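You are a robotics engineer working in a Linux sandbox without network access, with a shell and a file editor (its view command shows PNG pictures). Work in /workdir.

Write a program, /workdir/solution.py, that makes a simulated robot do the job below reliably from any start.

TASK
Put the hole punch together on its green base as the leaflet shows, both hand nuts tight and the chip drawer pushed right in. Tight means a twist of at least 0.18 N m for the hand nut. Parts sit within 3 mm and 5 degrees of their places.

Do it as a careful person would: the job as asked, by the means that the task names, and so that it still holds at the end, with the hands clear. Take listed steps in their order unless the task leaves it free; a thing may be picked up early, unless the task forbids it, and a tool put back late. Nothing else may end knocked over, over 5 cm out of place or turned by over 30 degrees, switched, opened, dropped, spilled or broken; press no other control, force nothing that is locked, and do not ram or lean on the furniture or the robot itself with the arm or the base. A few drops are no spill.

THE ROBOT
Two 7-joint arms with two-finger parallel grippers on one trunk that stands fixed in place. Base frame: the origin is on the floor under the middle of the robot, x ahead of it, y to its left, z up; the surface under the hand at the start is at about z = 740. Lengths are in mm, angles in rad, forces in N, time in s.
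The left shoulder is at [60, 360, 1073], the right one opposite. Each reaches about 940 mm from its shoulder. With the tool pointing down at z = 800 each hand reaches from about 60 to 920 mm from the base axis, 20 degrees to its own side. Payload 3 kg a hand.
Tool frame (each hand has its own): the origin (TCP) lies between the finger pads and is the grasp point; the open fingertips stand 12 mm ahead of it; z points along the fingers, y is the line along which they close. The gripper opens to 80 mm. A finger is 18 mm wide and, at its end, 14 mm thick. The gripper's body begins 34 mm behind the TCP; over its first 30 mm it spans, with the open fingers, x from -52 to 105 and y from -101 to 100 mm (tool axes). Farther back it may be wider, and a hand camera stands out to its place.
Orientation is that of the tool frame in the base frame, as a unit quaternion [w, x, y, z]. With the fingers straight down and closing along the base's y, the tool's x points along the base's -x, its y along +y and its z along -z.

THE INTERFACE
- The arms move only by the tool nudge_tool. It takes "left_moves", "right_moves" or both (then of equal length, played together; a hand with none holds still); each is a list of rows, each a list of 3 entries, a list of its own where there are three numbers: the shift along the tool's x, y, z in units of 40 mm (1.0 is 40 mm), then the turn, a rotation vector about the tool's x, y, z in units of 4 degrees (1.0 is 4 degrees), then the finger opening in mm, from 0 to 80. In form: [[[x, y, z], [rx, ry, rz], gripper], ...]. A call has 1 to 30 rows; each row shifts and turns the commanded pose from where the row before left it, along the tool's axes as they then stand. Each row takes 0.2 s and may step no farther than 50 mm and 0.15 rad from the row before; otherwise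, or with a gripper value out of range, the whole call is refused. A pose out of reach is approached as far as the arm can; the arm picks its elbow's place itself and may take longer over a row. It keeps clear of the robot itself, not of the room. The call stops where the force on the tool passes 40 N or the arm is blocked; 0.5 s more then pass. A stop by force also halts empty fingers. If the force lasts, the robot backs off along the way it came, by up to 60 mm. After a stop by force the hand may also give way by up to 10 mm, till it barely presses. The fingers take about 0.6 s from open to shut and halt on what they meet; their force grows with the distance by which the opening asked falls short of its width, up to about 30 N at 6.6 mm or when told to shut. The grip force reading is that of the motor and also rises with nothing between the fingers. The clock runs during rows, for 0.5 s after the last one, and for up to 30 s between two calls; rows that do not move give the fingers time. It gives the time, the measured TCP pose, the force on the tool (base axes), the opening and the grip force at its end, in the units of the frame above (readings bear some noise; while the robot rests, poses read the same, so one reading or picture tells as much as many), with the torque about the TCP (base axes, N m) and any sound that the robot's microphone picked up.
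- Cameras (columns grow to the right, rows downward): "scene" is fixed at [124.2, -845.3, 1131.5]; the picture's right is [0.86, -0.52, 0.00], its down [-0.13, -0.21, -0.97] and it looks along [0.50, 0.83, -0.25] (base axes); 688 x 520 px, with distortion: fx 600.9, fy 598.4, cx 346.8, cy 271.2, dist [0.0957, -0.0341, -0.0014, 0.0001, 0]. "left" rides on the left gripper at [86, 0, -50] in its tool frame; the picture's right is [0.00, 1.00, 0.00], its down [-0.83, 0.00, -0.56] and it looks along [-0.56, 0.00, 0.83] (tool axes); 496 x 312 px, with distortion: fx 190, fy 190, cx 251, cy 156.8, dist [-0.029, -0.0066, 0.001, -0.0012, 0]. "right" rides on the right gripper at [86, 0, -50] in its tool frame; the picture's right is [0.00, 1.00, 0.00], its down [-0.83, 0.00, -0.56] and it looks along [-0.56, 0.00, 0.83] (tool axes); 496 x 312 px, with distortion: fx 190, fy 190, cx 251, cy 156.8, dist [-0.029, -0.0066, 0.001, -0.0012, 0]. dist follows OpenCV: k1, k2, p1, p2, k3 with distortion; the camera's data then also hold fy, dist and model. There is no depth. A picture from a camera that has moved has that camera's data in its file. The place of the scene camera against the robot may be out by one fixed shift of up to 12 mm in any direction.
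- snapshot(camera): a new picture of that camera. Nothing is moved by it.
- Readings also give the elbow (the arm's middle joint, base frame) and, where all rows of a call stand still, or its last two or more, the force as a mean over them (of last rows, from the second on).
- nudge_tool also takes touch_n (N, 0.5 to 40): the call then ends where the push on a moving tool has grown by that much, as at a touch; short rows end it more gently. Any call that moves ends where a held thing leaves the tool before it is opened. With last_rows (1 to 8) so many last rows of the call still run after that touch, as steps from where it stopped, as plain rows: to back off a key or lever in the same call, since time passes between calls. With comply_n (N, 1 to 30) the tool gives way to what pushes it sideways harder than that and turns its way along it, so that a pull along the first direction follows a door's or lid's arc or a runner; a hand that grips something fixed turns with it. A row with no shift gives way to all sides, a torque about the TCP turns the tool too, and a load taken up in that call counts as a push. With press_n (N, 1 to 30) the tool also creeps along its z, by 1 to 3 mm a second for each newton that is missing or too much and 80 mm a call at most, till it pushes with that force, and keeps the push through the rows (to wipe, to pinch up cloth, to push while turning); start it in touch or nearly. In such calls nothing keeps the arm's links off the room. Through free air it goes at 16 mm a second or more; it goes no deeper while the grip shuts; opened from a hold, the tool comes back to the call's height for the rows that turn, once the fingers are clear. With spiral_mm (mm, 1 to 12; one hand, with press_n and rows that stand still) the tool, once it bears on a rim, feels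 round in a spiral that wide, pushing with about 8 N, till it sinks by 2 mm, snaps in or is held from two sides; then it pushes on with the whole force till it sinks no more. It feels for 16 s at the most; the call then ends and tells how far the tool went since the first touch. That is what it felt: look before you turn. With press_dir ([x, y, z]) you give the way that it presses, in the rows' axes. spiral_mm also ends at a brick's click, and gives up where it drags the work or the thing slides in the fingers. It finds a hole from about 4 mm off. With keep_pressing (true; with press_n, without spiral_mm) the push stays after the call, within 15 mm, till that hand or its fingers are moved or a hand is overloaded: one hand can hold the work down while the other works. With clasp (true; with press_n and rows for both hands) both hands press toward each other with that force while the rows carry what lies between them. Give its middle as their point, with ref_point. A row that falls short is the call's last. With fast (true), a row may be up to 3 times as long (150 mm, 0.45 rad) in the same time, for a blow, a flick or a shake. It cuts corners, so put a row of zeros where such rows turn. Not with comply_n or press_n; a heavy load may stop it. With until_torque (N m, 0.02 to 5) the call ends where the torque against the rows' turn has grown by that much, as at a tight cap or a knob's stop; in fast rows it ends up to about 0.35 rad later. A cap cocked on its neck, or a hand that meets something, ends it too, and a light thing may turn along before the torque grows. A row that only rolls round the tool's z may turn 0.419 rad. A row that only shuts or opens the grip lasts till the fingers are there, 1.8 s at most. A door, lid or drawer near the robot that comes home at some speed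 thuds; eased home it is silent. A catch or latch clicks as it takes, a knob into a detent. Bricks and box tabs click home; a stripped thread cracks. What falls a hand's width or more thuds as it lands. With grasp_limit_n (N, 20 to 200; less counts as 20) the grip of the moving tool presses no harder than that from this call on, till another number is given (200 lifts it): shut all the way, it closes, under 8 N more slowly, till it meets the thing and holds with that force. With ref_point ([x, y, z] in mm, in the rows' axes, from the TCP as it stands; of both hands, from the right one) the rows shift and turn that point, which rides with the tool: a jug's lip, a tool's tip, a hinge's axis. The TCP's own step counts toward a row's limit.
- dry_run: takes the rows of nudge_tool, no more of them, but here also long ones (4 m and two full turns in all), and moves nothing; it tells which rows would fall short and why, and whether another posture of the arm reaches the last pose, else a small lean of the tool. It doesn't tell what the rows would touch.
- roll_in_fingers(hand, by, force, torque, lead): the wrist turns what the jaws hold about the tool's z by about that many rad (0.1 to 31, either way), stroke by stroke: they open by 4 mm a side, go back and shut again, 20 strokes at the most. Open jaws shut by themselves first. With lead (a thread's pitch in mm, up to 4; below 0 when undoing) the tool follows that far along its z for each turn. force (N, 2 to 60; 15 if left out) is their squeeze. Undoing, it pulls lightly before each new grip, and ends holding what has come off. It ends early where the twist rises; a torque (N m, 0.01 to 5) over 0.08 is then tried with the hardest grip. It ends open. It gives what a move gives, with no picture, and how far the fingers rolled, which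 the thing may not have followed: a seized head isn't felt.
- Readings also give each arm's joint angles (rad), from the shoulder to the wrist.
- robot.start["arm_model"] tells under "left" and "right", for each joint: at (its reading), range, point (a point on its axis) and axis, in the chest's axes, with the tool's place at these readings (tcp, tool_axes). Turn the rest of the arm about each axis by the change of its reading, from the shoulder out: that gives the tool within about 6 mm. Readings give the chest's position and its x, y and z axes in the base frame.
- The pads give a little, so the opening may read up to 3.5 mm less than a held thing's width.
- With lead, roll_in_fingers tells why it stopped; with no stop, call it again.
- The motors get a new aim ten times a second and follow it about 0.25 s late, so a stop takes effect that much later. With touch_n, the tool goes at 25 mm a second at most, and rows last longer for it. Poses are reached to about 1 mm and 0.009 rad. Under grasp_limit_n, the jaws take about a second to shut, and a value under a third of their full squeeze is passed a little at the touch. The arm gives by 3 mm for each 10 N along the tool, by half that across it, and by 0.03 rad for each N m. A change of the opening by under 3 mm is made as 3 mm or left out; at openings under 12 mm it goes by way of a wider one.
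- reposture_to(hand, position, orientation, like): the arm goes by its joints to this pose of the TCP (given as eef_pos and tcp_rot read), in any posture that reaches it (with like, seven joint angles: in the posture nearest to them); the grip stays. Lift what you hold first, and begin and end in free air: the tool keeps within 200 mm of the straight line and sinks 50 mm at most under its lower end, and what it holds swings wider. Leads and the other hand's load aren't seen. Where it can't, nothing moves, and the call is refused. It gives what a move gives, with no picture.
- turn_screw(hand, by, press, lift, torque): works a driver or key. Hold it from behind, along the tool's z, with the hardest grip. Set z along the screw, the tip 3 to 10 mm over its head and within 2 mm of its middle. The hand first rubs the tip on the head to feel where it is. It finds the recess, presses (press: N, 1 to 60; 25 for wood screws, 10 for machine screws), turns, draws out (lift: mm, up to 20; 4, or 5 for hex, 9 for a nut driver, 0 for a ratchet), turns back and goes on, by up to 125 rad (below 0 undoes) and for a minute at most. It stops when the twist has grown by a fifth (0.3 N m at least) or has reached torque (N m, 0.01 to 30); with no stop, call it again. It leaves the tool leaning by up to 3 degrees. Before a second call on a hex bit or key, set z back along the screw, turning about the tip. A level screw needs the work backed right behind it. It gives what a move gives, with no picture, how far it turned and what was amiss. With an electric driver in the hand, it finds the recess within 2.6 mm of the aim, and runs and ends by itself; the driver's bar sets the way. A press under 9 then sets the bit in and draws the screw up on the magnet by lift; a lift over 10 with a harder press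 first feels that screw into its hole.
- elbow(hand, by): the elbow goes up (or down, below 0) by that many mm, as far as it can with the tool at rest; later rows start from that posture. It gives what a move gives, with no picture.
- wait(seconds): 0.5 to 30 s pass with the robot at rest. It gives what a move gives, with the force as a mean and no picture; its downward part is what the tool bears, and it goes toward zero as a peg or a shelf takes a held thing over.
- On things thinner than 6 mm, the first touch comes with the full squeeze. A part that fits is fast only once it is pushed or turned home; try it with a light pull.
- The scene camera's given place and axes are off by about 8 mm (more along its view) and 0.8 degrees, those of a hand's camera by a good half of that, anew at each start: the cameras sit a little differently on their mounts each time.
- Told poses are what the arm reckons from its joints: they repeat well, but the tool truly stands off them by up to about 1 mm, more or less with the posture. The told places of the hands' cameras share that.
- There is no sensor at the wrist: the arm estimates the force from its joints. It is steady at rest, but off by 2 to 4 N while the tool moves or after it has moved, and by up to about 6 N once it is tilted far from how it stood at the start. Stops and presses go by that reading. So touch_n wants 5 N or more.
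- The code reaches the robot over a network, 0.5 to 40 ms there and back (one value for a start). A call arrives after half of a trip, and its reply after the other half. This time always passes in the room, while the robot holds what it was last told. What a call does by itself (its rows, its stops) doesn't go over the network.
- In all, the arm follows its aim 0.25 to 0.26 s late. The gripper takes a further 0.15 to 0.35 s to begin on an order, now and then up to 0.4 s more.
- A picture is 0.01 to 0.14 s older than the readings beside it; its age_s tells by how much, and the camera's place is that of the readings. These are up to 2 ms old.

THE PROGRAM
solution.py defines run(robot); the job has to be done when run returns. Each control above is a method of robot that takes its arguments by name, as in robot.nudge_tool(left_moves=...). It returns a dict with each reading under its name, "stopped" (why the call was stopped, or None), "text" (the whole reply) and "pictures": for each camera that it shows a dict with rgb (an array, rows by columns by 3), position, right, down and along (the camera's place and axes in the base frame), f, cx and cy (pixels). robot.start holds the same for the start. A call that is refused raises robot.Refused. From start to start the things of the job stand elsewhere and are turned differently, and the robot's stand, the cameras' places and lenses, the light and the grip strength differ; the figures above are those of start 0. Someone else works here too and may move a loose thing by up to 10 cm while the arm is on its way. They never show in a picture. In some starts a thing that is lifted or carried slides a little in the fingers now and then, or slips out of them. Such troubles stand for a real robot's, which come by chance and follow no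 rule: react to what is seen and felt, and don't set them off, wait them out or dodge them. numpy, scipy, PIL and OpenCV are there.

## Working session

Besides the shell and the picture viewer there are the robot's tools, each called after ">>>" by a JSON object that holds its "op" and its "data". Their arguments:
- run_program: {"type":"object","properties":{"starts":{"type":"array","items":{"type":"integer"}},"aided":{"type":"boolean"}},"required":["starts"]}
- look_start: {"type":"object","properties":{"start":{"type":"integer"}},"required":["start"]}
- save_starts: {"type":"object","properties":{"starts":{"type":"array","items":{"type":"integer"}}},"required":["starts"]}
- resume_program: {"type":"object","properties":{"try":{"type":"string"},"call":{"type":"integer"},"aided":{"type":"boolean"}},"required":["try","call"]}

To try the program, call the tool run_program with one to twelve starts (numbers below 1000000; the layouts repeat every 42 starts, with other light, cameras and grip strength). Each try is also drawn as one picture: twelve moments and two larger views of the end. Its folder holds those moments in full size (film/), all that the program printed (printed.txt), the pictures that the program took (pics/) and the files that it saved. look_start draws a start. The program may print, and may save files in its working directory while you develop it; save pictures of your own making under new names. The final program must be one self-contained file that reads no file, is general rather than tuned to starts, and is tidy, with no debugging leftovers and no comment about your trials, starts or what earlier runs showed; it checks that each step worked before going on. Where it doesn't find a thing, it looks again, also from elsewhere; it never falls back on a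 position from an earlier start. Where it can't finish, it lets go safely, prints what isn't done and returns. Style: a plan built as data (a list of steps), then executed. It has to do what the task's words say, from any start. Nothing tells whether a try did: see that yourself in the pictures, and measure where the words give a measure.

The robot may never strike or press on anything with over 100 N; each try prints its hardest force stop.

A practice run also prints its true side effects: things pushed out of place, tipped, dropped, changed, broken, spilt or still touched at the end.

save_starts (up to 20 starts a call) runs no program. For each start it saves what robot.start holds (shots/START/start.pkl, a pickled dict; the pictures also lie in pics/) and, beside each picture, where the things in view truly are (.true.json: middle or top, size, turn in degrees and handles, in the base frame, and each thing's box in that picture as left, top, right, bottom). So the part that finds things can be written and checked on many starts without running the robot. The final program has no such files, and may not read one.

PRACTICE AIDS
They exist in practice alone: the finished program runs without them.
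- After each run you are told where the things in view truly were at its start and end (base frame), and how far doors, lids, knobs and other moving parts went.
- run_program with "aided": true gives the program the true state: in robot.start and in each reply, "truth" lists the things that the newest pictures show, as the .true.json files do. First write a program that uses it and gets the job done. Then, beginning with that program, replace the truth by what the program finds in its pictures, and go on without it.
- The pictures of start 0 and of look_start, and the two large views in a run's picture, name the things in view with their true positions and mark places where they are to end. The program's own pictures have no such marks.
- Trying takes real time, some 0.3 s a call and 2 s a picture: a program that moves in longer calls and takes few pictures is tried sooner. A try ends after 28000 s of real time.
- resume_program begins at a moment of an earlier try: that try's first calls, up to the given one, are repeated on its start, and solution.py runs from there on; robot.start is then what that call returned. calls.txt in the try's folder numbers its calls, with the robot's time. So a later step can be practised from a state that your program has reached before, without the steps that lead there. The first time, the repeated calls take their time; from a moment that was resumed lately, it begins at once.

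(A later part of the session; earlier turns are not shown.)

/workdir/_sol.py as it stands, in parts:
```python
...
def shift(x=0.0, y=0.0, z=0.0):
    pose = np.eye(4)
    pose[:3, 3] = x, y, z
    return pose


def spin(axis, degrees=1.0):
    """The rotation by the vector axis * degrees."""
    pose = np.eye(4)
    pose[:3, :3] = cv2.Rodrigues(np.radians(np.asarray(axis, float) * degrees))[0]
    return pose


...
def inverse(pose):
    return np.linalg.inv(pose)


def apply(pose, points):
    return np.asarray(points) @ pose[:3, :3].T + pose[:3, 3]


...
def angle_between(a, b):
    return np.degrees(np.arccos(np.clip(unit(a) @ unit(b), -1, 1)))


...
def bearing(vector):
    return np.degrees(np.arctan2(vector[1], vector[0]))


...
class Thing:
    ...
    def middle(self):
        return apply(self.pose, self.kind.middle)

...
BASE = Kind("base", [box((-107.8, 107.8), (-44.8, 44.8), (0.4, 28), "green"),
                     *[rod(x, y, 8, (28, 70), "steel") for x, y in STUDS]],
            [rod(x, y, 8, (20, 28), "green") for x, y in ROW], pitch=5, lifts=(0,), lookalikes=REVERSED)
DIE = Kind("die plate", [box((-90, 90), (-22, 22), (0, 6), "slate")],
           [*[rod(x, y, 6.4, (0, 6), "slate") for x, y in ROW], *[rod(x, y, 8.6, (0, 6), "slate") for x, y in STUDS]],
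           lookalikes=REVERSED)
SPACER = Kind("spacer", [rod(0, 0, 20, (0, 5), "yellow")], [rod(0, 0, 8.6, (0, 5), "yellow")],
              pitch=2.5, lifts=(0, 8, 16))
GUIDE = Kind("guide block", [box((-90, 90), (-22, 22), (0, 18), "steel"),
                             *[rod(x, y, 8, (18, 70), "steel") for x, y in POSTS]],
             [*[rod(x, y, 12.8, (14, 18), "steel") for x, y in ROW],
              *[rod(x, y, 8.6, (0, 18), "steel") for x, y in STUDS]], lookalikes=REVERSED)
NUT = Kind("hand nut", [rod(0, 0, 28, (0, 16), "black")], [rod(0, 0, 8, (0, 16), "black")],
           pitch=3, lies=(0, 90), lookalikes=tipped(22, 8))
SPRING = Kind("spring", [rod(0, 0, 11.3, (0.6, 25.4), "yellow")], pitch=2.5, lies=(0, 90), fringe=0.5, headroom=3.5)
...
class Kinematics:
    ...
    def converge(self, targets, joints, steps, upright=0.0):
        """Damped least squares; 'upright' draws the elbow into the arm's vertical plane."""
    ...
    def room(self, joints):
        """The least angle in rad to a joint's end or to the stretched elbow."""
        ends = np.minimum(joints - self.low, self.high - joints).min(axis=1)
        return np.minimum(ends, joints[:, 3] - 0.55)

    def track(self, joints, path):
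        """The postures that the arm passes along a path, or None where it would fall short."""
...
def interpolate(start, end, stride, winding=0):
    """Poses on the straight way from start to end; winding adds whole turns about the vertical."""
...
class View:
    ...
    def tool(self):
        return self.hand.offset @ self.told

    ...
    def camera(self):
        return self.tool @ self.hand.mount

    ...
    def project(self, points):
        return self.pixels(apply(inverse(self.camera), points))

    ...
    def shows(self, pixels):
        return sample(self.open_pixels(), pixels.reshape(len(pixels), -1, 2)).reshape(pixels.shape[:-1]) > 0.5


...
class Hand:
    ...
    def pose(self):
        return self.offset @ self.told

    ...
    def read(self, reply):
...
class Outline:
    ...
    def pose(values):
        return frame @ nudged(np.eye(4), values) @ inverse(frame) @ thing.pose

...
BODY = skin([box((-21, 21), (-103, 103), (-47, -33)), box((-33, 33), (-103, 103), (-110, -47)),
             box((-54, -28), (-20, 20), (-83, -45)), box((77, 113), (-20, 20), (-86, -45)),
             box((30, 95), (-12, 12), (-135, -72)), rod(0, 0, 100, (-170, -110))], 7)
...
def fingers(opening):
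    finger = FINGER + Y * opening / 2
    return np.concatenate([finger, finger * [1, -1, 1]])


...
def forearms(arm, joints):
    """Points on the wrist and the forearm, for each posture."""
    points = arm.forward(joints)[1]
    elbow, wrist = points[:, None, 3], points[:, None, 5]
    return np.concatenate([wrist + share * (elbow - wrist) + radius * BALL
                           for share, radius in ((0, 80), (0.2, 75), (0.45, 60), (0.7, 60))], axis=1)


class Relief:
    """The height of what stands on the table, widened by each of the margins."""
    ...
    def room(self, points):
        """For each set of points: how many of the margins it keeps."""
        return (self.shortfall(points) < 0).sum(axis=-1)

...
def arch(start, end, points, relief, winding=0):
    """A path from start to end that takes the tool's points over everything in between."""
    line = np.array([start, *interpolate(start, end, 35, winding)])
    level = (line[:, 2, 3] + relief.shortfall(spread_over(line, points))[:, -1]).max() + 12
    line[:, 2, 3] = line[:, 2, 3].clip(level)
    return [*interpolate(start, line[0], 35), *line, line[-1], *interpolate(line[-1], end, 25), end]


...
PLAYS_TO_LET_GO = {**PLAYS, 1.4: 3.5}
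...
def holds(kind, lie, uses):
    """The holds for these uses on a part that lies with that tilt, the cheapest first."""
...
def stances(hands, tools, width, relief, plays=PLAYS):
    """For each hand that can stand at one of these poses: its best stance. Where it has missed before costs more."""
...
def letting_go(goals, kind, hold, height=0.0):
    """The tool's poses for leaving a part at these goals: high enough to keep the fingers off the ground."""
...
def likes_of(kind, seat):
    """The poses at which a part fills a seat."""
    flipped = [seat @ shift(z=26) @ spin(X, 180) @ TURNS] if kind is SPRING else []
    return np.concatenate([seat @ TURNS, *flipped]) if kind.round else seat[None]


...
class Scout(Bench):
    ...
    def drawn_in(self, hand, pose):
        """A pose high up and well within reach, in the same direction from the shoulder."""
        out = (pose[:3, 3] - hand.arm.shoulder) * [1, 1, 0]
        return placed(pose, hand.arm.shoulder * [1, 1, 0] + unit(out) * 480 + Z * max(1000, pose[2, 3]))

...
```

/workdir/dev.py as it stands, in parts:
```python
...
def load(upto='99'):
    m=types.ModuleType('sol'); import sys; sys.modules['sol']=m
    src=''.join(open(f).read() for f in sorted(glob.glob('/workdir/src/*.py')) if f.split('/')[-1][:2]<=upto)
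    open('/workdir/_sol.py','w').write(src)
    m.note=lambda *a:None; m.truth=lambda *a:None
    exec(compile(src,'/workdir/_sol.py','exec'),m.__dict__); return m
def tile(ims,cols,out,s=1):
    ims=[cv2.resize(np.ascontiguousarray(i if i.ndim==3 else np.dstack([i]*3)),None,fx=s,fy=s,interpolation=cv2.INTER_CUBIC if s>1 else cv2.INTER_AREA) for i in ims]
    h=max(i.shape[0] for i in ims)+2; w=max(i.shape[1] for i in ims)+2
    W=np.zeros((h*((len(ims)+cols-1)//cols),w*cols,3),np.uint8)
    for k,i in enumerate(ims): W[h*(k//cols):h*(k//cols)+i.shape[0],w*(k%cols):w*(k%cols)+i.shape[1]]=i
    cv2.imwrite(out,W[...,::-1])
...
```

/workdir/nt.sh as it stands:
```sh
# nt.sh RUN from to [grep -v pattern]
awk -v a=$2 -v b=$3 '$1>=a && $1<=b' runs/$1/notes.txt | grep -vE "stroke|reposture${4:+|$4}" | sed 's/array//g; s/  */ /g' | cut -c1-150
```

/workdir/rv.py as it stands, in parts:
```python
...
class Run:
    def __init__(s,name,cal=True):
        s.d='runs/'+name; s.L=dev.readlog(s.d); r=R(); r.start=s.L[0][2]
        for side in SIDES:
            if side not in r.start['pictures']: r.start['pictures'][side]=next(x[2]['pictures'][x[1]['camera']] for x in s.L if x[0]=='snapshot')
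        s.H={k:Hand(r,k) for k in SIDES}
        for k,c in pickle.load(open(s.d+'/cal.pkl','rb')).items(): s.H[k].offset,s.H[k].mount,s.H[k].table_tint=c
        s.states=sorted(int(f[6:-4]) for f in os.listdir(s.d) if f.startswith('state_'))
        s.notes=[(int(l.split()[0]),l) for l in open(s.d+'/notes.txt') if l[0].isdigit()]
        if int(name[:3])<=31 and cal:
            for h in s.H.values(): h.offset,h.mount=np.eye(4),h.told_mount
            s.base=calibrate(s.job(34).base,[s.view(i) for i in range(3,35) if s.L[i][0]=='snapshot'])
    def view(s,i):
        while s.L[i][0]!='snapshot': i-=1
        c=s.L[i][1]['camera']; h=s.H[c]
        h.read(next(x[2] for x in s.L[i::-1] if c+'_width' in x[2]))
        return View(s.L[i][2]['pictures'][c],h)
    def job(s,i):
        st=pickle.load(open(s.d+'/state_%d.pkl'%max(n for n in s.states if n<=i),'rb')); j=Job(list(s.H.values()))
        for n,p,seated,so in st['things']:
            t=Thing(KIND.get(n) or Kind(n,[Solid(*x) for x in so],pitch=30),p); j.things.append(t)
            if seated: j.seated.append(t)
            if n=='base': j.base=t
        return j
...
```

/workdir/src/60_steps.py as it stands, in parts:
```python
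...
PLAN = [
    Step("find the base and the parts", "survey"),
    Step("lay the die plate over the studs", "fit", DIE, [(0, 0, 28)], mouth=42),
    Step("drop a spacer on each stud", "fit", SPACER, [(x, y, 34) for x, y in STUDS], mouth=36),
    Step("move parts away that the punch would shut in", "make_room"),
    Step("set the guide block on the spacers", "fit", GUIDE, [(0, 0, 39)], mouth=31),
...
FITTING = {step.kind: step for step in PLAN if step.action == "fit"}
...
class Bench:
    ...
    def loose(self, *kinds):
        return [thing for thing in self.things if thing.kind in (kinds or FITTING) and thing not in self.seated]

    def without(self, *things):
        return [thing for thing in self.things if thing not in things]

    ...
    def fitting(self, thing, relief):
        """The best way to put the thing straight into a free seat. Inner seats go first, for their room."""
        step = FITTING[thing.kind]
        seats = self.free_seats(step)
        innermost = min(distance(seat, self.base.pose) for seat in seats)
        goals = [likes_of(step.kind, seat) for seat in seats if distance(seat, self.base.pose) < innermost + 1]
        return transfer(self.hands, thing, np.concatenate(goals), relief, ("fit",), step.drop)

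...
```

```bash
cd /workdir && sh nt.sh 034_start132 0 34 | head -20; sh nt.sh 034_start132 34 130 "refit|at grip|width" | head -70; sh nt.sh 034_start132 316 510 "refit pin|refit press" | cut -c1-120
```

```text
0 STEP find the base and the parts
34 base [580.3 49.8 740. ] -90.01300926226557 0.5364391432435833
34 found board 1 (0,) (([ 572., -161., 754.]), 0.19)
34 found die plate 1 (0, 8) (([561., 213., 751.]), 0.35)
34 found guide block 1 (0, 8) (([581., 338., 780.]), 0.37)
34 found slat rest 1 (0,) (([565., 248., 744.]), 0.2)
34 found press bar 1 (0, 8) (([682., 60., 759.]), 0.28)
34 found chip drawer 1 (0, 8) (([ 473., -351., 748.]), 0.42)
34 found hand nut 2 (0, 8) (([ 693., -174., 748.]), 0.38) (([ 595., -207., 756.]), 0.26)
34 found spacer 2 (0, 8, 16) (([ 551., -208., 759.]), 0.23) (([ 506., -208., 758.]), 0.22)
34 found spring 4 (0, 8) (([700., 200., 753.]), 0.64) (([ 688., -307., 753.]), 0.53) (([ 393., -215., 753.]), 0.49) (([ 520., -272., 753.]), 0.46)
34 found pin 4 (0, 8) (([705., -71., 745.]), 0.46) (([453., -12., 745.]), 0.38) (([ 511., -160., 753.]), 0.36) (([643., -46., 745.]), 0.29)
34 STEP lay the die plate over the studs
34 MOVE die plate fit left [560.9 213. 750.9] -> [580.3 49.8 768. ] w 44 56.0 56.0 cost 0 0 0
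34 base [580.3 49.8 740. ] -90.01300926226557 0.5364391432435833
34 found board 1 (0,) (([ 572., -161., 754.]), 0.19)
34 found die plate 1 (0, 8) (([561., 213., 751.]), 0.35)
34 found guide block 1 (0, 8) (([581., 338., 780.]), 0.37)
34 found slat rest 1 (0,) (([565., 248., 744.]), 0.2)
34 found press bar 1 (0, 8) (([682., 60., 759.]), 0.28)
34 found chip drawer 1 (0, 8) (([ 473., -351., 748.]), 0.42)
34 found hand nut 2 (0, 8) (([ 693., -174., 748.]), 0.38) (([ 595., -207., 756.]), 0.26)
34 found spacer 2 (0, 8, 16) (([ 551., -208., 759.]), 0.23) (([ 506., -208., 758.]), 0.22)
34 found spring 4 (0, 8) (([700., 200., 753.]), 0.64) (([ 688., -307., 753.]), 0.53) (([ 393., -215., 753.]), 0.49) (([ 520., -272., 753.]), 0.46)
34 found pin 4 (0, 8) (([705., -71., 745.]), 0.46) (([453., -12., 745.]), 0.38) (([ 511., -160., 753.]), 0.36) (([643., -46., 745.]), 0.29)
34 STEP lay the die plate over the studs
34 MOVE die plate fit left [560.9 213. 750.9] -> [580.3 49.8 768. ] w 44 56.0 56.0 cost 0 0 0
42 in hand 0.58 [ 0.1 -0.1 0.5] [ 0.7 -0. -0.3]
42 correction 0.34 [0. 0. 0.]
42 off [1.5 0.2 1.3] 0.8
44 in hand 0.59 [0.3 0. 0.2] [ 0.1 0.2 -0.1]
44 correction 0.33 [ 0.1 -0. 0. ]
44 off [-0.9 -0.7 -0.4] 0.4
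45 off [ 0.8 -0.2 -0.2] 0.1
45 TRUE [580.0, 50.0, 817.0] est [580.1 50.1 817.3] yaw -90.0 tilt 0
46 insert 41.8 of 41.8 [ 0. -0.5 -41.8] [ 1.9 -0.5 -3. ] 
49 sits die plate 0.52 [580.9 49.5 770.5] [ 0.5 -0.3 -0.5] tilt 1
49 TRUE [580.0, 50.0, 771.0] est [580.3 49.8 771. ] yaw -90.0 tilt 0
49 STEP drop a spacer on each stud
49 MOVE spacer fit right [ 550.6 -207.9 758.5] -> [592.3 -28.2 774. ] w 20 32.0 32.0 cost 0 1 0
50 travel True [ 376.7 477.3 1081.1] [ 380. 480. 1080.]
59 in hand 0.41 [ 0.1 -0.1 0.3] [-0.1 0.1 0.1]
59 correction 0.32 [-0.2 -0.4 -0.2]
59 off [ 1.1 -0.6 0.6] 0.4
61 in hand 0.42 [0.2 0. 0.3] [ 0.2 0.1 -0.1]
61 correction 0.30 [-0.6 -0.1 -0.5]
61 off [-1.3 0.3 -0.4] 0.5
62 off [-0.1 -0. 0.4] 0.1
62 TRUE [591.0, -28.0, 816.0] est [591.8 -28.3 815.6] yaw -74.0 tilt 1
63 insert 35.4 of 35.8 [ -0.3 0.3 -35.4] [0.8 0.8 1.2] 
66 sits spacer 0.54 [591.8 -28.3 776.1] [-0.5 -0.1 -0.4] tilt 0
66 TRUE [592.0, -28.0, 776.0] est [592.3 -28.2 776.5] yaw -74.0 tilt 0
66 MOVE spacer fit right [ 506.5 -208.3 758.4] -> [592.4 127.8 774. ] w 20 32.0 32.0 cost 0 1 1
74 in hand 0.49 [0.1 0.1 0.2] [ 0.2 0. -0.2]
74 correction 0.36 [-0.5 0.2 -0.2]
74 off [-0.3 -0.3 -1. ] 0.5
76 in hand 0.52 [0.1 0.1 0.2] [ 0.2 0. -0.1]
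76 correction 0.36 [-0.5 0.2 -0.2]
76 off [ 0.8 0.5 -0.7] 0.1
77 off [-0.4 -0.2 0. ] 0.1
77 TRUE [592.0, 128.0, 817.0] est [592.3 128.2 816.3] yaw -51.0 tilt 0
78 insert 36.3 of 35.8 [ 0.1 -0.1 -36.3] [-1.2 1.6 2.4] 
81 sits spacer 0.51 [592.5 128.1 776.5] [0.1 0.3 0. ] tilt 0
81 TRUE [592.0, 128.0, 776.0] est [592.4 127.8 776.5] yaw -51.0 tilt 0
81 STEP move parts away that the punch would shut in
81 MOVE pin lift right [704.5 -71.3 745.3] -> [405.3 25.3 742.7] w 50 62.0 62.0 cost 3 0 0
93 TRUE [406.0, 50.0, 745.0] est [405.3 49.1 745.3] yaw -179.0 tilt 84
93 MOVE pin fit right [453.5 -12. 745.4] -> [476.6 -37.4 742.7] w 14 26.0 26.0 cost 0 0 0
104 TRUE [455.0, -25.0, 745.0] est [458.1 -27. 745.3] yaw -118.0 tilt 84
104 MOVE pin lift right [ 510.7 -159.8 753.4] -> [367.6 -46.4 742.7] w 14 26.0 26.0 cost 4 3 0
115 TRUE [355.0, -26.0, 745.0] est [355.4 -25.6 745.3] yaw -152.0 tilt 84
115 MOVE pin lift right [643. -46.3 745.3] -> [430.3 -75.7 742.7] w 9 21.0 21.0 cost 3 0 0
127 TRUE [430.0, -99.0, 745.0] est [429.3 -98.5 745.3] yaw 2.0 tilt 84
127 STEP set the guide block on the spacers
127 MOVE guide block fit left [580.7 337.7 780.2] -> [580.3 49.8 779. ] w 44 56.0 56.0 cost 0 0 0
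316 sits hand nut 0.33 [591.7 -29.2 804.6] [-0.6 -1. -0.4] tilt 1
316 STEP stand a spring in each counterbore
316 MOVE spring fit right [ 688.3 -307.5 752.8] -> [570.3 33.8 793. ] w 12 24.0 24.0 cost 0 0 0
318 refit spring 0.64 [ 688.7 -307.5 752.9] [0.4 0. 0.1] tilt 0
320 at grip [ 0.2 -0.4 0.3] 
321 width 11.1 [ 1. -0.2 1.7]
324 in hand 0.22 [ 0.1 -0.1 0.1] [ 0.1 0. -0. ]
324 correction 0.37 [-0.5 -0.8 -0.6]
324 off [ 0.8 -0.4 0.6] 0.2
326 in hand 0.21 [ 0.1 -0.1 0.1] [ 0. 0. -0.]
326 correction 0.38 [-0.6 -0.6 -0.7]
326 off [0.4 0. 0. ] 0.6
326 TRUE [569.0, 33.0, 814.0] est [569.4 33.2 813.2] yaw -144.0 tilt 0
327 insert 4.6 of 8.0 [ 1.9 -0.2 -4.6] [-0.6 -1.4 8.5] 
328 feel 5.4 [ 1.5 1.5 -5.4] [ 2.5 -0.8 1.4] it sank and bears again, or is held from two sides; the com
330 in hand 0.10 [-0.6 0.2 -0.8] [-0. -0. 0.]
330 correction 0.38 [-0.3 -0.4 -0.9]
330 off [-0.8 -1.3 0.7] 0.8
332 in hand 0.08 [-0.6 0.3 -0.9] [-0. -0. 0.]
332 correction 0.37 [-0.7 -0.6 -0.8]
332 off [-0.4 -0.2 -0.5] 0.0
332 TRUE [568.0, 33.0, 815.0] est [570.1 33.4 813.7] yaw -156.0 tilt 10
333 insert 6.2 of 8.0 [ 0.5 0. -6.2] [ 2.5 -1.6 5.5] 
334 feel 6.7 [ 0.5 1.1 -6.7] [ 2.7 -0.2 1.2] it sank and bears again, or is held from two sides; the com
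337 sits spring 0.01 [570.4 33.4 806. ] [ 0.1 -0.4 -0. ] tilt 0
337 look_around [570.6 34.5 807. ]
351 refit spring 0.12 [572.7 33.7 806. ] [ 2.4 -0.1 -0. ] tilt 1
351 sits spring 0.13 [572.6 33.7 805.3] [ 2.3 -0.1 -0.7] tilt 1
351 TRUE [581.0, 34.0, 802.0] est [570.3 33.8 806. ] yaw -89.0 tilt 90
355 sits spring 0.13 [571.6 32.1 807.7] [ 1.2 -1.7 1.7] tilt 2
355 MOVE spring fit left [700. 199.8 752.8] -> [570.3 65.8 793. ] w 12 24.0 24.0 cost 0 0 0
357 refit spring 0.57 [699.7 199.9 752.9] [-0.3 0.1 0.1] tilt 0
359 at grip [ 0.2 -0.1 -0.4] 
360 width 10.7 [ 0.9 -0.4 1.1]
363 in hand 0.22 FREE(0.13) [1.3 0.2 3.5] [ 0.1 -1.2 -0. ]
363 correction 0.57 [ 0.6 -0.6 0.3]
363 off [-0.4 -1.7 3.9] 1.2
365 in hand 0.22 [0.1 0.1 0.1] [ 0.1 -0. -0.1]
365 correction 0.54 [ 0.5 -0.7 0.2]
365 off [ 0.1 1.1 -4.3] 0.9
366 off [0.1 0.2 0.1] 0.3
366 TRUE [570.0, 65.0, 814.0] est [570.7 64.9 814.1] yaw 8.0 tilt 0
367 insert 8.2 of 8.0 [-0.2 0.2 -8.2] [ 0.3 -0.1 2.6] 
370 sits spring 0.36 [570.8 65.7 806.6] [ 0.5 -0.1 0.6] tilt 1
370 TRUE [570.0, 65.0, 806.0] est [570.3 65.8 806. ] yaw 8.0 tilt 0
374 sits spring 0.12 [571.3 32.5 807.4] [ 1. -1.3 1.4] tilt 2
374 sits spring 0.61 [570.5 64.7 806.7] [ 0.1 -1.1 0.7] tilt 0
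374 MOVE spring fit right [ 520.4 -271.9 752.8] -> [570.3 1.8 793. ] w 12 24.0 24.0 cost 3 0 1
377 refit spring 0.68 [ 520.5 -272. 752.9] [ 0. -0. 0.1] tilt 0
379 at grip [-0. 0.1 -0.1] 
380 width 10.3 [ 0.3 -0.7 1.4]
385 in hand 0.65 [ 0.3 -0.2 0.4] [ 0.3 0. -0.2]
385 correction 0.45 [ 0.4 -0. 0.2]
385 off [ 0.2 -0.4 0.5] 0.4
385 TRUE [570.0, 3.0, 814.0] est [570.5 2.1 813.7] yaw 176.0 tilt 1
386 insert 4.5 of 8.0 [ 0.5 0.1 -4.5] [-0.2 -2.1 8.9] 
387 feel 10.0 [ 0.6 -2.7 -10. ] [-0.1 0.1 1.8] it sank and bears again, or is held from two sides; the com
390 sits spring 0.67 [570.8 0.6 806.6] [ 0.5 -1.2 0.6] tilt 1
390 TRUE [571.0, 1.0, 806.0] est [570.3 1.8 806. ] yaw 172.0 tilt 0
395 sits spring 0.11 [570.5 33.5 806.7] [ 0.2 -0.3 0.7] tilt 0
395 sits spring 0.63 [570.2 64.7 806.8] [-0.1 -1.1 0.8] tilt 1
395 sits spring 0.64 [570.2 1.1 807. ] [-0.2 -0.7 1. ] tilt 0
395 MOVE spring fit left [ 393.4 -215.3 752.7] -> [570.4 97.8 793. ] w 12 24.0 24.0 cost 3 1 1
399 refit spring 0.54 [ 393.4 -215.7 752.9] [ 0.1 -0.5 0.2] tilt 0
401 at grip [0. 0.5 0.4] 
402 width 10.9 [ 0.5 -0.3 4.5]
406 in hand 0.53 [ 0.2 -0.2 0.2] [ 0.4 0.1 -0.3]
406 correction 0.46 [-0.1 -0.8 0.3]
406 off [ 1. -0.6 0.8] 0.4
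408 in hand 0.50 [ 0.3 -0.2 0.2] [ 0.3 0.2 -0.2]
408 correction 0.51 [-0. -0.7 0.4]
408 off [ 0.3 -0.2 -0. ] 0.3
408 TRUE [570.0, 97.0, 815.0] est [570. 97.3 814.5] yaw -61.0 tilt 1
409 insert 8.1 of 8.0 [ 0.2 0.7 -8.1] [ 1.9 -0.8 2.1] 
412 sits spring 0.59 [570.2 98.2 806.3] [-0.2 0.4 0.3] tilt 1
412 TRUE [571.0, 98.0, 806.0] est [570.4 97.8 806. ] yaw -61.0 tilt 0
418 sits spring 0.12 [571. 32.9 806.8] [ 0.7 -0.9 0.8] tilt 0
418 sits spring 0.62 [570.5 64.8 806.4] [ 0.2 -1. 0.4] tilt 0
418 sits spring 0.64 [570.7 0.9 806.3] [ 0.4 -0.9 0.3] tilt 1
418 sits spring 0.62 [570.6 97.8 806.4] [ 0.2 -0. 0.4] tilt 1
418 STEP put a pin through each spring
418 MOVE pin fit right [455.2 -25.2 745.4] -> [570.3 65.8 779. ] w 14 26.0 26.0 cost 1 0 1
425 at grip [ 0.4 0.1 -0. ] 
426 width 12.8 [ 2. 3.7 -1.1]
431 in hand 0.25 [ 0.4 -0.2 0.4] [ 0.3 0. -0.3]
431 off [ 0.7 -0.3 0.4] 0.0
432 off [-0.5 0.1 -0.4] 0.1
432 TRUE [571.0, 66.0, 848.0] est [570.8 65.6 848. ] yaw -165.0 tilt 0
433 insert 37.3 of 38.0 [ -0.4 0.4 -37.3] [-1.5 0. 1.3] 
436 sits pin 0.32 [570.9 65.7 803.2] [ 0.5 -0.1 -0.5] tilt 1
436 TRUE [570.0, 66.0, 804.0] est [570.3 65.8 803.6] yaw -166.0 tilt 0
441 sits spring 0.10 [571.1 32.1 808. ] [ 0.8 -1.7 2. ] tilt 2
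441 sits spring 0.36 [570.6 65. 806. ] [ 0.2 -0.7 -0. ] tilt 0
441 sits spring 0.60 [570.4 1.2 806.7] [ 0.1 -0.6 0.7] tilt 0
441 sits spring 0.63 [570.8 97.8 806.5] [0.5 0. 0.5] tilt 1
441 sits pin 0.31 [570.6 65.9 803.7] [0.2 0.1 0. ] tilt 0
441 MOVE pin fit left [405.2 49.3 745.3] -> [570.3 33.8 779. ] w 14 26.0 26.0 cost 1 1 1
447 at grip [ 0.3 -0.2 0. ] 
448 width 12.8 [-1.5 -0.9 3.6]
452 in hand 0.16 [-0. 0.5 -0.1] [-0.6 0. 0.5]
452 off [-0.4 1. 1.4] 0.3
453 off [-0.1 -0.2 -0.1] 0.2
453 TRUE [570.0, 34.0, 848.0] est [570.4 34.1 847.8] yaw 30.0 tilt 1
454 insert 24.7 of 38.0 [ -0.1 -0.3 -24.7] [-1.3 -0.4 1.4] the force on the tool changed by as much as was asked; the 
455 LOST pin [569. 46.1 831.4] 0.0 stopped in row 1 (left hand): the held thing left the tool; the commanded pose i
455 feel 37.0 [ 1. 2.8 -37. ] [-2.1 -0.7 2.5] the held thing left the tool; the commanded pose is now the 
456 look_around [568.5 45.6 873.4]
464 sits pin 0.01 [571.4 95.8 803.2] [ 1.1 -2. -0.5] tilt 1
464 sits pin 0.06 [570.7 33.1 804.6] [ 0.4 -0.7 0.9] tilt 1
464 sits pin 0.13 [571. 2.6 803.9] [0.6 0.8 0.2] tilt 1
468 sits spring 0.00 [569.9 35.2 805.5] [-0.5 1.4 -0.5] tilt 1
468 sits spring 0.37 [570.8 64.9 806. ] [ 0.4 -0.9 0. ] tilt 0
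468 sits spring 0.04 [570. 0.9 806. ] [-0.3 -0.9 0. ] tilt 0
468 sits spring 0.64 [570.9 98. 806.3] [0.6 0.2 0.3] tilt 1
468 sits pin 0.35 [570.8 65.9 803.6] [ 0.4 0.1 -0.1] tilt 0
468 sits pin 0.01 [569.9 2.2 800.7] [-0.5 0.4 -3. ] tilt 1
474 sits spring 0.00 [570.5 35.2 806. ] [0.2 1.4 0. ] tilt 0
474 sits spring 0.15 [571.8 -0.6 807.4] [ 1.5 -2.4 1.4] tilt 1
474 sits pin 0.02 [571.5 3. 804.7] [1.2 1.2 1.1] tilt 1
474 sits spring 0.00 [570.5 35.2 806. ] [0.2 1.4 0. ] tilt 0
474 sits spring 0.04 [569.9 0.7 805.1] [-0.4 -1.1 -0.9] tilt 1
474 found spring 2 (0, 8)
474 found spring 2 (28, 34, 57) (([571., -9., 802.]), 0.35) (([582., 42., 802.]), 0.18)
474 found pin 1 (0, 8) (([736., 57., 762.]), 0.12)
474 MOVE spring lift right [571. -9.4 802.5] -> [461.8 -11.4 746. ] w 26 38.0 38.0 cost 4 1 0
478 refit spring 0.13 [573.8 -10. 802.6] [ 2.8 -0.6 0.1] tilt 90
478 no longer clear
478 MOVE spring lift right [573.8 -10. 802.6] -> [469.1 -18.7 746. ] w 26 38.0 38.0 cost 4 1 0
481 refit spring 0.33 [571.4 -10. 801.8] [-2.4 -0. -0.8] tilt 92
483 at grip [ 0.5 0.9 12. ] stopped in row 4 (ri
484 look_around [573.8 -10. 802.6]
488 refit spring 0.11 [582.2 43.7 802. ] [0.2 1.2 0.3] tilt 91
488 sits spring 0.00 [570.8 34. 806.2] [0.5 0.2 0.2] tilt 0
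488 sits spring 0.01 [571.1 1.1 805.9] [ 0.7 -0.6 -0.1] tilt 0
488 found spring 1 (0, 8)
488 found spring 1 (28, 34, 57) (([571., -10., 803.]), 0.31)
488 MOVE spring lift left [570.8 -10.3 802.9] -> [443.4 99.8 746. ] w 28 40.0 40.0 cost 4 1 0
491 refit spring 0.39 [569.3 -9.4 803.8] [-1.5 0.9 1. ] tilt 89
493 at grip [ 0.5 0. -0. ] 
494 width 25.5 [ 1.6 -0.1 2. ]
502 refit spring 0.16 [432.4 98.6 746. ] [ 2.4 -2.2 -0.4] tilt 90
502 TRUE [432.0, 98.0, 746.0] est [432.4 98.6 746. ] yaw 96.0 tilt 90
502 MOVE spring lift right [432.4 98.6 746. ] -> [480.3 -0.2 739.9] w 12 24.0 24.0 cost 6 4 1
507 refit spring 0.73 [431.3 98.3 746. ] [-1.1 -0.3 -0. ] tilt 90
507 no longer clear
507 MOVE spring fit left [431.3 98.3 746. ] -> [441.6 18.3 746. ] w 12 24.0 24.0 cost 0 0 0
```

```bash
cd /workdir && export OMP_NUM_THREADS=1 OPENBLAS_NUM_THREADS=1 && cat > t11.py <<'E'
from rv import *
r=Run('034_start140')
j=r.job(415); v=r.view(415)
part=j.loose(SPRING)[0]
way=j.fitting(part,Relief(j.without(part))); h=way.give.hand
print(h.side,way.give.joints,way.hold.cost,way.give.cost,way.give.tool.round(2))
print(h.arm.low,h.arm.high)
h.read(r.L[426][2]); print(h.joints,h.pose.round(2))
h.load=Thing(SPRING,inverse(way.hold.tool)); h.width=10.6
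target=shift(z=8)@way.give.tool
points=np.concatenate([BODY,fingers(h.width),apply(h.load.pose,SPRING.points)]); relief=Relief(j.without(part))
for w in (0,1,-1):
    path=arch(h.pose,target,points,relief,w); q=np.array([h.joints])
    for k,p in enumerate(path):
        q,ok=h.arm.converge(p[None],q,4)
        if w==0: print(k,p[:3,3].round(),q[0].round(2),ok[0],relief.room(forearms(h.arm,q)))
        if not ok[0]: print('fail',w,k); break
E
python t11.py
```

```text
left [ 1.42  0.81 -0.79  2.05 -0.9   0.    1.83] 1.75 7.087030433381834 [[ -0.77   0.     0.64 559.02]
 [  0.     1.    -0.   -48.07]
 [ -0.64   0.    -0.77 814.  ]
 [  0.     0.     0.     1.  ]]
[-2.86 -1.73 -2.86  0.1  -2.86 -0.58 -3.65] [2.86 1.73 2.86 3.04 2.86 3.12 2.08]
[ 1.09 -0.09 -0.17  2.47 -1.13  1.01 -0.94] [[  0.56   0.49   0.67 433.26]
 [  0.31  -0.87   0.38  58.7 ]
 [  0.77  -0.01  -0.64 999.96]
 [  0.     0.     0.     1.  ]]
0 [ 433.   59. 1000.] [ 1.09 -0.09 -0.17  2.47 -1.13  1.02 -0.94] True [5]
1 [ 433.   59. 1000.] [ 1.09 -0.09 -0.17  2.47 -1.13  1.02 -0.94] True [5]
2 [439.  54. 992.] [ 1.08 -0.06 -0.17  2.46 -1.14  0.98 -0.81] True [5]
3 [445.  49. 984.] [ 1.07 -0.03 -0.18  2.44 -1.16  0.94 -0.67] True [5]
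4 [450.  44. 976.] [ 1.07 -0.   -0.19  2.43 -1.17  0.91 -0.53] True [5]
5 [456.  39. 968.] [ 1.06  0.03 -0.19  2.42 -1.18  0.87 -0.4 ] True [5]
6 [462.  34. 960.] [ 1.05  0.06 -0.2   2.4  -1.19  0.84 -0.26] True [5]
7 [468.  30. 951.] [ 1.05  0.09 -0.21  2.38 -1.21  0.8  -0.13] True [5]
8 [473.  25. 943.] [ 1.04  0.12 -0.21  2.37 -1.22  0.76  0.01] True [5]
9 [479.  20. 935.] [ 1.04  0.15 -0.22  2.35 -1.24  0.73  0.15] True [5]
10 [485.  15. 927.] [ 1.03  0.18 -0.23  2.33 -1.25  0.7   0.29] True [5]
11 [490.  10. 919.] [ 1.03  0.21 -0.24  2.31 -1.26  0.66  0.43] True [5]
12 [496.   5. 911.] [ 1.03  0.25 -0.25  2.29 -1.28  0.63  0.56] True [5]
13 [502.   0. 903.] [ 1.02  0.28 -0.26  2.26 -1.29  0.59  0.7 ] True [5]
14 [508.  -4. 895.] [ 1.02  0.31 -0.26  2.24 -1.3   0.56  0.84] True [5]
15 [513.  -9. 887.] [ 1.02  0.34 -0.27  2.22 -1.32  0.53  0.98] True [5]
16 [519. -14. 879.] [ 1.01  0.38 -0.28  2.19 -1.33  0.49  1.12] True [5]
17 [525. -19. 871.] [ 1.01  0.41 -0.29  2.16 -1.34  0.46  1.26] True [5]
18 [530. -24. 864.] [ 1.01  0.44 -0.3   2.14 -1.35  0.43  1.4 ] True [5]
19 [536. -29. 864.] [ 1.01  0.46 -0.31  2.12 -1.35  0.4   1.52] True [5]
20 [542. -34. 864.] [ 1.    0.47 -0.31  2.1  -1.35  0.38  1.63] True [5]
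21 [548. -38. 864.] [ 1.    0.49 -0.32  2.08 -1.34  0.35  1.75] True [5]
22 [553. -43. 864.] [ 1.    0.5  -0.33  2.05 -1.33  0.33  1.87] True [5]
23 [559. -48. 864.] [ 0.99  0.52 -0.33  2.03 -1.32  0.3   1.98] True [5]
24 [559. -48. 864.] [ 0.99  0.52 -0.33  2.03 -1.32  0.3   1.98] True [5]
25 [559. -48. 843.] [ 1.    0.57 -0.35  2.01 -1.37  0.28  2.05] True [5]
26 [559. -48. 822.] [ 1.02  0.63 -0.37  1.98 -1.41  0.26  2.08] False [5]
fail 0 26
fail 1 26
fail -1 27
```

```bash
cd /workdir && export OMP_NUM_THREADS=1 OPENBLAS_NUM_THREADS=1 && sed -i 's/r.L\[426\]\[2\]); print/r.L[427][2]); print(r.L[427][:2]); print/' t11.py && python t11.py | tail -32
```

```text
left [ 1.42  0.81 -0.79  2.05 -0.9   0.    1.83] 1.75 7.087030433381834 [[ -0.77   0.     0.64 559.02]
 [  0.     1.    -0.   -48.07]
 [ -0.64   0.    -0.77 814.  ]
 [  0.     0.     0.     1.  ]]
[-2.86 -1.73 -2.86  0.1  -2.86 -0.58 -3.65] [2.86 1.73 2.86 3.04 2.86 3.12 2.08]
('reposture_to', {'hand': 'left', 'position': [431.4852016117886, 55.82840525755569, 1000.0], 'orientation': [np.float64(0.3420201261564675), np.float64(0.00029774879495453685), np.float64(0.9396925736139156), np.float64(-0.0001083716986520497)], 'like': [1.416879631430728, 0.8071645821036116, -0.7947482114046017, 2.0460013398150343, -0.9012473566427412, 0.0014527884808681838, 1.8343462473765568]})
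[ 0.54 -0.21  0.17  2.62 -1.18  0.43  1.75] [[  -0.77   -0.      0.64  431.86]
 [  -0.      1.      0.     55.8 ]
 [  -0.64   -0.     -0.77 1000.16]
 [   0.      0.      0.      1.  ]]
0 [ 432.   56. 1000.] [ 0.54 -0.22  0.17  2.62 -1.18  0.43  1.75] True [5]
1 [ 432.   56. 1000.] [ 0.54 -0.22  0.17  2.62 -1.18  0.43  1.75] True [5]
2 [450.  41. 975.] [ 0.51 -0.08  0.19  2.54 -1.3   0.43  1.86] True [5]
3 [468.  26. 949.] [ 0.5   0.04  0.2   2.45 -1.41  0.44  1.96] True [5]
4 [486.  11. 924.] [ 0.5   0.16  0.2   2.36 -1.49  0.45  2.03] True [5]
5 [505.  -4. 898.] [ 0.51  0.28  0.19  2.27 -1.55  0.47  2.08] False [5]
fail 0 5
fail 1 4
fail -1 49
```

```bash
cd /workdir && export OMP_NUM_THREADS=1 OPENBLAS_NUM_THREADS=1 && cat > t12.py <<'E'
from rv import *
r=Run('034_start140')
j=r.job(415); hands=j.hands
def retreat(s):
    return s.hand.arm.track(s.joints,interpolate(s.tool,j.drawn_in(s.hand,s.tool),35)) is not None
hs=[h for h in holds(SPRING,90,('fit',))]
for bx,by in itertools.product((580,630,680,730),(-50,0,50,100,150)):
    base=Thing(BASE,shift(bx,by,740)@spin(Z,-90)); j.base=base
    built=[base]+[Thing(k,s) for k in (DIE,SPACER,GUIDE) for s in j.seats(FITTING[k])]+[Thing(NUT,s) for s in j.seats(PLAN[6])]
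    seats=j.seats(FITTING[SPRING]); out=[]
    for i,seat in enumerate(seats):
        rel=Relief(built+[Thing(SPRING,s) for k,s in enumerate(seats) if k!=i])
        best=[]
        for h in hs:
            pitch=round(90-angle_between(h.tool[:3,2],-Z)) if 0 else round(angle_between(h.tool[:3,2],Z*np.sign(h.tool[2,2])))
            if h.tool[2,3]<13 or h.tool[2,2]>0: continue
            g=stances(hands,letting_go(likes_of(SPRING,seat),SPRING,h),12,rel,PLAYS_TO_LET_GO)
            best+=[(round(s.cost+h.cost,1),s.hand.side[0],pitch,round(bearing(s.tool[:3,2])),'' if retreat(s) else 'X') for s in g.values()]
        out.append(' '.join('%s%s/%d/%d%s'%(b[1],b[0],b[2],b[3],b[4]) for b in sorted(best)[:2]).ljust(34))
    print(bx,by,'|'.join(out))
E
python t12.py
```

```text
580 -50 l6.7/40/0 l8.7/40/0               |l8.4/40/0X l10.6/40/0X            |l8.0/40/0 l10.2/40/0              |l7.7/40/0 l9.8/40/0               
580 0 l15.4/40/-15 l16.4/40/-15         |                                  |l7.0/40/0X l9.2/40/0X             |l8.3/40/0X l10.5/40/0X            
580 50 l8.7/40/0 r9.7/40/0               |                                  |                                  |l6.8/40/0 l8.8/40/0               
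580 100 r8.6/40/0 l9.4/40/0               |l8.9/40/0 r9.3/40/0               |                                  |                                  
580 150 r8.0/40/0 r10.0/48/0X             |r8.4/40/0 r10.4/40/0              |r8.9/40/0 l9.2/40/0               |l8.7/40/0 r9.6/40/0               
630 -50 l6.3/40/0 l6.7/48/0               |l5.9/40/0 l6.0/48/0               |l5.9/40/0 l6.6/48/0               |l6.0/40/0X l8.0/40/0X             
630 0 l7.2/40/0 l7.6/48/0               |l6.7/40/0 l7.0/48/0               |l6.0/40/0 l6.4/48/0               |l5.7/48/0 l5.9/40/0               
630 50 r7.4/40/0 l8.0/40/0               |l7.5/40/0 l8.0/48/0               |l7.0/40/0 l7.3/48/0               |l6.4/40/0 l6.7/48/0               
630 100 r6.9/40/0 l8.9/40/0               |r7.2/40/0 l8.4/40/0               |r7.7/40/0 l7.8/40/0               |l7.3/40/0 l7.7/48/0               
630 150 r7.0/40/0 r8.6/48/0X              |r6.8/40/0 r8.9/40/0               |r7.0/40/0 l8.7/40/0               |r7.4/40/0 l8.1/40/0               
680 -50 l5.8/40/0 r5.9/40/0               |l5.6/48/0 l5.7/55/0               |l5.0/55/0 l5.2/48/0               |l5.8/48/0 l6.0/40/0X              
680 0 r6.0/40/0 l6.7/40/0               |r6.0/40/0 l6.2/40/0               |l5.8/40/0 l6.0/48/0               |l5.3/48/0 l5.4/55/0               
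680 50 r6.1/40/0 l7.5/40/0               |r6.0/40/0X l7.0/40/0              |r6.0/40/0 l6.5/40/0               |l5.9/40/0 r6.0/40/0               
680 100 r6.5/40/0 r7.7/48/0X              |r6.2/40/0 l7.8/40/0               |r6.0/40/0 l7.2/40/0               |r6.0/40/0 l6.8/40/0               
680 150 r7.0/40/0 r7.1/48/0X              |r6.7/40/0 r7.5/48/0X              |r6.4/40/0 l8.0/40/0               |r6.1/40/0 l7.5/40/0               
730 -50 l5.8/40/0 l5.8/48/0               |l5.2/48/0 l5.3/55/0               |l4.8/55/0 l5.2/48/0               |l5.4/48/0 l5.9/55/0               
730 0 r5.9/40/0 l6.1/40/0               |l5.8/40/0 r5.9/40/0               |l5.5/48/0 l5.6/55/0               |l5.0/55/0 l5.2/48/0               
730 50 r6.0/40/0 r6.2/48/0               |r5.9/40/0 l6.3/40/0               |l5.8/40/0 r5.9/40/0               |l5.8/40/0 l5.8/48/0               
730 100 r5.9/48/0 r6.5/40/0               |r6.1/48/0 r6.2/40/0               |r5.9/40/0 r6.4/48/0               |r5.9/40/0 l6.1/40/0               
730 150 r6.5/48/0X r7.0/55/0X             |r6.1/48/0X r6.7/40/0              |r6.0/48/0 r6.4/40/0               |r6.1/40/0X r6.2/48/0              
```

```bash
cd /workdir && export OMP_NUM_THREADS=1 OPENBLAS_NUM_THREADS=1 && grep -E "found pin|found clutter|look_for" runs/034_start142/notes.txt | sed 's/array//g; s/  */ /g' | cut -c1-190; sh nt.sh 034_start142 451 486 "sits" | cut -c1-120;  sh nt.sh 034_start142 584 604 "sits" | cut -c1-120; sh nt.sh 034_start142 848 865 "sits" | cut -c1-120; cat > t13.py <<'E'
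from rv import *
r=Run('034_start142'); j=r.job(34)
print([(t.kind.name,t.middle.round()) for t in j.things if t.kind.name in('tray','leaflet','board')])
ims=[]
for p in ([781,-163,745],[513,-33,749],[581,625,745]):
    vs=[(i,r.view(i)) for i in range(3,35) if r.L[i][0]=='snapshot']
    vs=[(np.linalg.norm(v.camera[:3,3]-p),i,v) for i,v in vs if v.shows(v.project(np.array([p],float))).all()]
    vs.sort(key=lambda x:x[0])
    for d,i,v in (vs+vs+vs+vs)[:4]:
        u,w=v.project(np.array([p],float))[0]
        c=cv2.getRectSubPix(v.raw,(100,100),(u,w)); c=cv2.resize(c,None,fx=3.3,fy=3.3,interpolation=cv2.INTER_CUBIC)
        cv2.putText(c,'%d %.0f'%(i,d),(4,16),0,.6,(255,0,255),2); ims.append(c)
dev.tile(ims,4,'v/a.png')
E
rm -f v/a.png; python t13.py
```

```text
34 found pin 4 (0, 8) (([ 626., -245., 745.]), 0.23) (([660., 252., 745.]), 0.2) (([ 781., -163., 745.]), 0.09) (([530., 624., 745.]), 0.08)
415 look_for pin
451 found pin 2 (0, 8) (([512., -33., 745.]), 0.17) (([ 781., -163., 745.]), 0.1)
451 found pin 1 (28, 34, 57) (([565., 128., 821.]), 0.07)
463 found pin 2 (0, 8) (([514., -32., 745.]), 0.28) (([513., -42., 766.]), 0.09)
463 found pin 1 (28, 34, 57) (([555., 34., 822.]), 0.11)
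472 found pin 2 (0, 8) (([514., -33., 745.]), 0.26) (([511., -37., 764.]), 0.0)
472 found pin 2 (28, 34, 57) (([556., 34., 821.]), 0.12) (([582., 53., 821.]), 0.1)
510 found pin 1 (0, 8)
510 found pin 1 (28, 34, 57) (([564., 72., 818.]), 0.12)
516 found pin 1 (0, 8)
516 found pin 1 (28, 34, 57) (([566., 66., 821.]), 0.08)
516 look_for pin
552 found pin 1 (0, 8) (([ 781., -163., 745.]), 0.09)
552 found pin 1 (28, 34, 57) (([580., 164., 800.]), 0.07)
552 look_for pin
584 found pin 1 (0, 8) (([581., 625., 745.]), 0.1)
597 found pin 1 (0, 8) (([579., 623., 750.]), 0.26)
610 found pin 1 (0, 8) (([579., 622., 745.]), 0.2)
610 found pin 1 (28, 34, 57)
610 look_for pin
648 found pin 1 (0, 8) (([ 780., -163., 745.]), 0.11)
648 found pin 1 (28, 34, 57) (([580., 43., 803.]), 0.07)
648 look_for pin
680 found pin 1 (0, 8) (([576., 620., 750.]), 0.13)
680 found pin 1 (28, 34, 57) (([579., 39., 801.]), 0.06)
680 look_for pin
716 found pin 1 (0, 8) (([532., 625., 745.]), 0.14)
729 found pin 1 (0, 8) (([532., 624., 745.]), 0.24)
742 found pin 1 (0, 8) (([532., 624., 745.]), 0.25)
742 found pin 1 (28, 34, 57)
742 look_for pin
780 found pin 1 (0, 8) (([ 781., -163., 745.]), 0.09)
780 found pin 1 (28, 34, 57) (([599., 137., 800.]), 0.05)
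780 look_for pin
812 found pin 1 (0, 8) (([531., 617., 753.]), 0.14)
812 found pin 1 (28, 34, 57) (([565., 74., 823.]), 0.05)
812 look_for pin
848 found pin 1 (0, 8) (([ 780., -164., 745.]), 0.14)
865 found pin 1 (0, 8) (([457., 49., 745.]), 0.27)
451 refit press bar 0.26 [681.6 41.2 759. ] [-0.2 0.2 -0.1] tilt 0
451 found pin 2 (0, 8) (([512., -33., 745.]), 0.17) (([ 781., -163., 745.]), 0.1)
451 found pin 1 (28, 34, 57) (([565., 128., 821.]), 0.07)
451 MOVE pin lift left [511.6 -32.7 745.4] -> [442.5 -4.3 742.7] w 9 21.0 21.0 cost 3 0 0
453 refit pin 0.36 [516.4 -31.6 745.3] [ 4.7 1. -0.1] tilt 84
455 at grip [-0.2 -0.6 2.8] stopped in row 6 (le
456 look_around [511.6 -32.7 745.4]
463 found pin 2 (0, 8) (([514., -32., 745.]), 0.28) (([513., -42., 766.]), 0.09)
463 found pin 1 (28, 34, 57) (([555., 34., 822.]), 0.11)
463 MOVE pin lift right [513.9 -32.5 745.3] -> [476.5 37.2 742.7] w 9 21.0 21.0 cost 3 0 0
465 refit pin 0.37 [514.6 -31.1 745.3] [ 0.7 1.4 -0. ] tilt 84
467 at grip [0.9 0.5 2.3] 
468 look_around [513.9 -32.5 745.3]
472 refit press bar 0.15 [682.2 41.3 759. ] [ 0.6 0. -0. ] tilt 0
472 found pin 2 (0, 8) (([514., -33., 745.]), 0.26) (([511., -37., 764.]), 0.0)
472 found pin 2 (28, 34, 57) (([556., 34., 821.]), 0.12) (([582., 53., 821.]), 0.1)
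472 MOVE pin lift left [513.9 -32.5 745.3] -> [454.8 24.5 742.7] w 9 21.0 21.0 cost 5 0 0
477 refit pin 0.31 [510.7 -34.7 745.3] [-3.2 -2.2 -0. ] tilt 84
479 at grip [-0.2 -0.1 0.5] 
480 width 7.4 [-0.9 -0.2 2.7]
486 refit pin 0.24 [433.4 25.9 745.3] [2.7 1.7 0.4] tilt 84
486 TRUE [433.0, 26.0, 745.0] est [433.4 25.9 745.3] yaw -89.0 tilt 84
486 MOVE pin fit left [433.4 25.9 745.3] -> [570.3 147.4 779. ] w 14 26.0 26.0 cost 1 1 1
584 refit chip drawer 0.44 [ 637.5 -372.8 747.9] [-0.4 -0.4 -0. ] tilt 0
584 refit press bar 0.29 [681.7 41.3 758.9] [-0. 0. -0.] tilt 0
584 found pin 1 (0, 8) (([581., 625., 745.]), 0.1)
584 MOVE pin lift left [581.4 625.2 745.3] -> [479.8 -0.6 742.7] w 9 21.0 21.0 cost 4 1 0
586 refit pin 0.00 [581.4 625.2 745.3] [ 0. 0. -0.] tilt 84
588 at grip [0.3 0.1 0.4] 
589 width 0.0 [ 0.2 -0.4 0. ]
591 look_around [581.4 625.2 745.3]
597 found pin 1 (0, 8) (([579., 623., 750.]), 0.26)
597 MOVE pin lift left [579.4 623.4 749.8] -> [442.5 -21.8 742.7] w 9 21.0 21.0 cost 4 1 0
599 refit pin 0.18 [578. 621.3 753.3] [-1.3 -2.1 3.5] tilt 84
601 at grip [-0.4 0.3 -0.5] 
602 width 0.0 [ 0. 0.2 -0.2]
604 look_around [579.4 623.4 749.8]
848 refit chip drawer 0.53 [ 637.8 -371.8 748. ] [0.1 0.7 0.1] tilt 0
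848 refit press bar 0.28 [681.8 41.3 758.9] [-0.1 0.1 -0. ] tilt 0
848 found pin 1 (0, 8) (([ 780., -164., 745.]), 0.14)
848 MOVE pin lift right [ 780.2 -163.8 745.2] -> [476.5 37.2 742.7] w 14 26.0 26.0 cost 0 0 0
850 travel True [ 766.7 -178.9 796. ] [ 764.8 -176.1 795.8]
851 refit pin 0.14 [ 779.9 -163.1 745.3] [-0.3 0.7 0.1] tilt 84
853 at grip [ 0.1 0.2 -0.3] 
854 width 12.4 [2.4 0.3 3.8]
860 refit pin 0.09 [457.4 50.2 745.3] [ 2.3 0.3 -0.9] tilt 84
860 look_around [455.1 49.9 746.2]
861 travel True [ 377.3 -480.4 1077.8] [ 380. -480. 1080.]
865 found pin 1 (0, 8) (([457., 49., 745.]), 0.27)
865 TRUE [457.0, 51.0, 745.0] est [457.4 49.2 745.4] yaw -123.0 tilt 84
865 MOVE pin fit right [457.4 49.2 745.4] -> [570.3 51.4 779. ] w 14 26.0 26.0 cost 1 1 1
[('board', array([ 580., -116.,  754.])), ('tray', array([ 273., -454.,  756.])), ('tray', array([ 265., -303.,  756.])), ('tray', array([268., 553., 756.])), ('tray', array([567., 529., 756.])), ('tray', array([560., 641., 756.])), ('leaflet', array([871., 579., 852.])), ('leaflet', array([897., 113., 852.]))]
```

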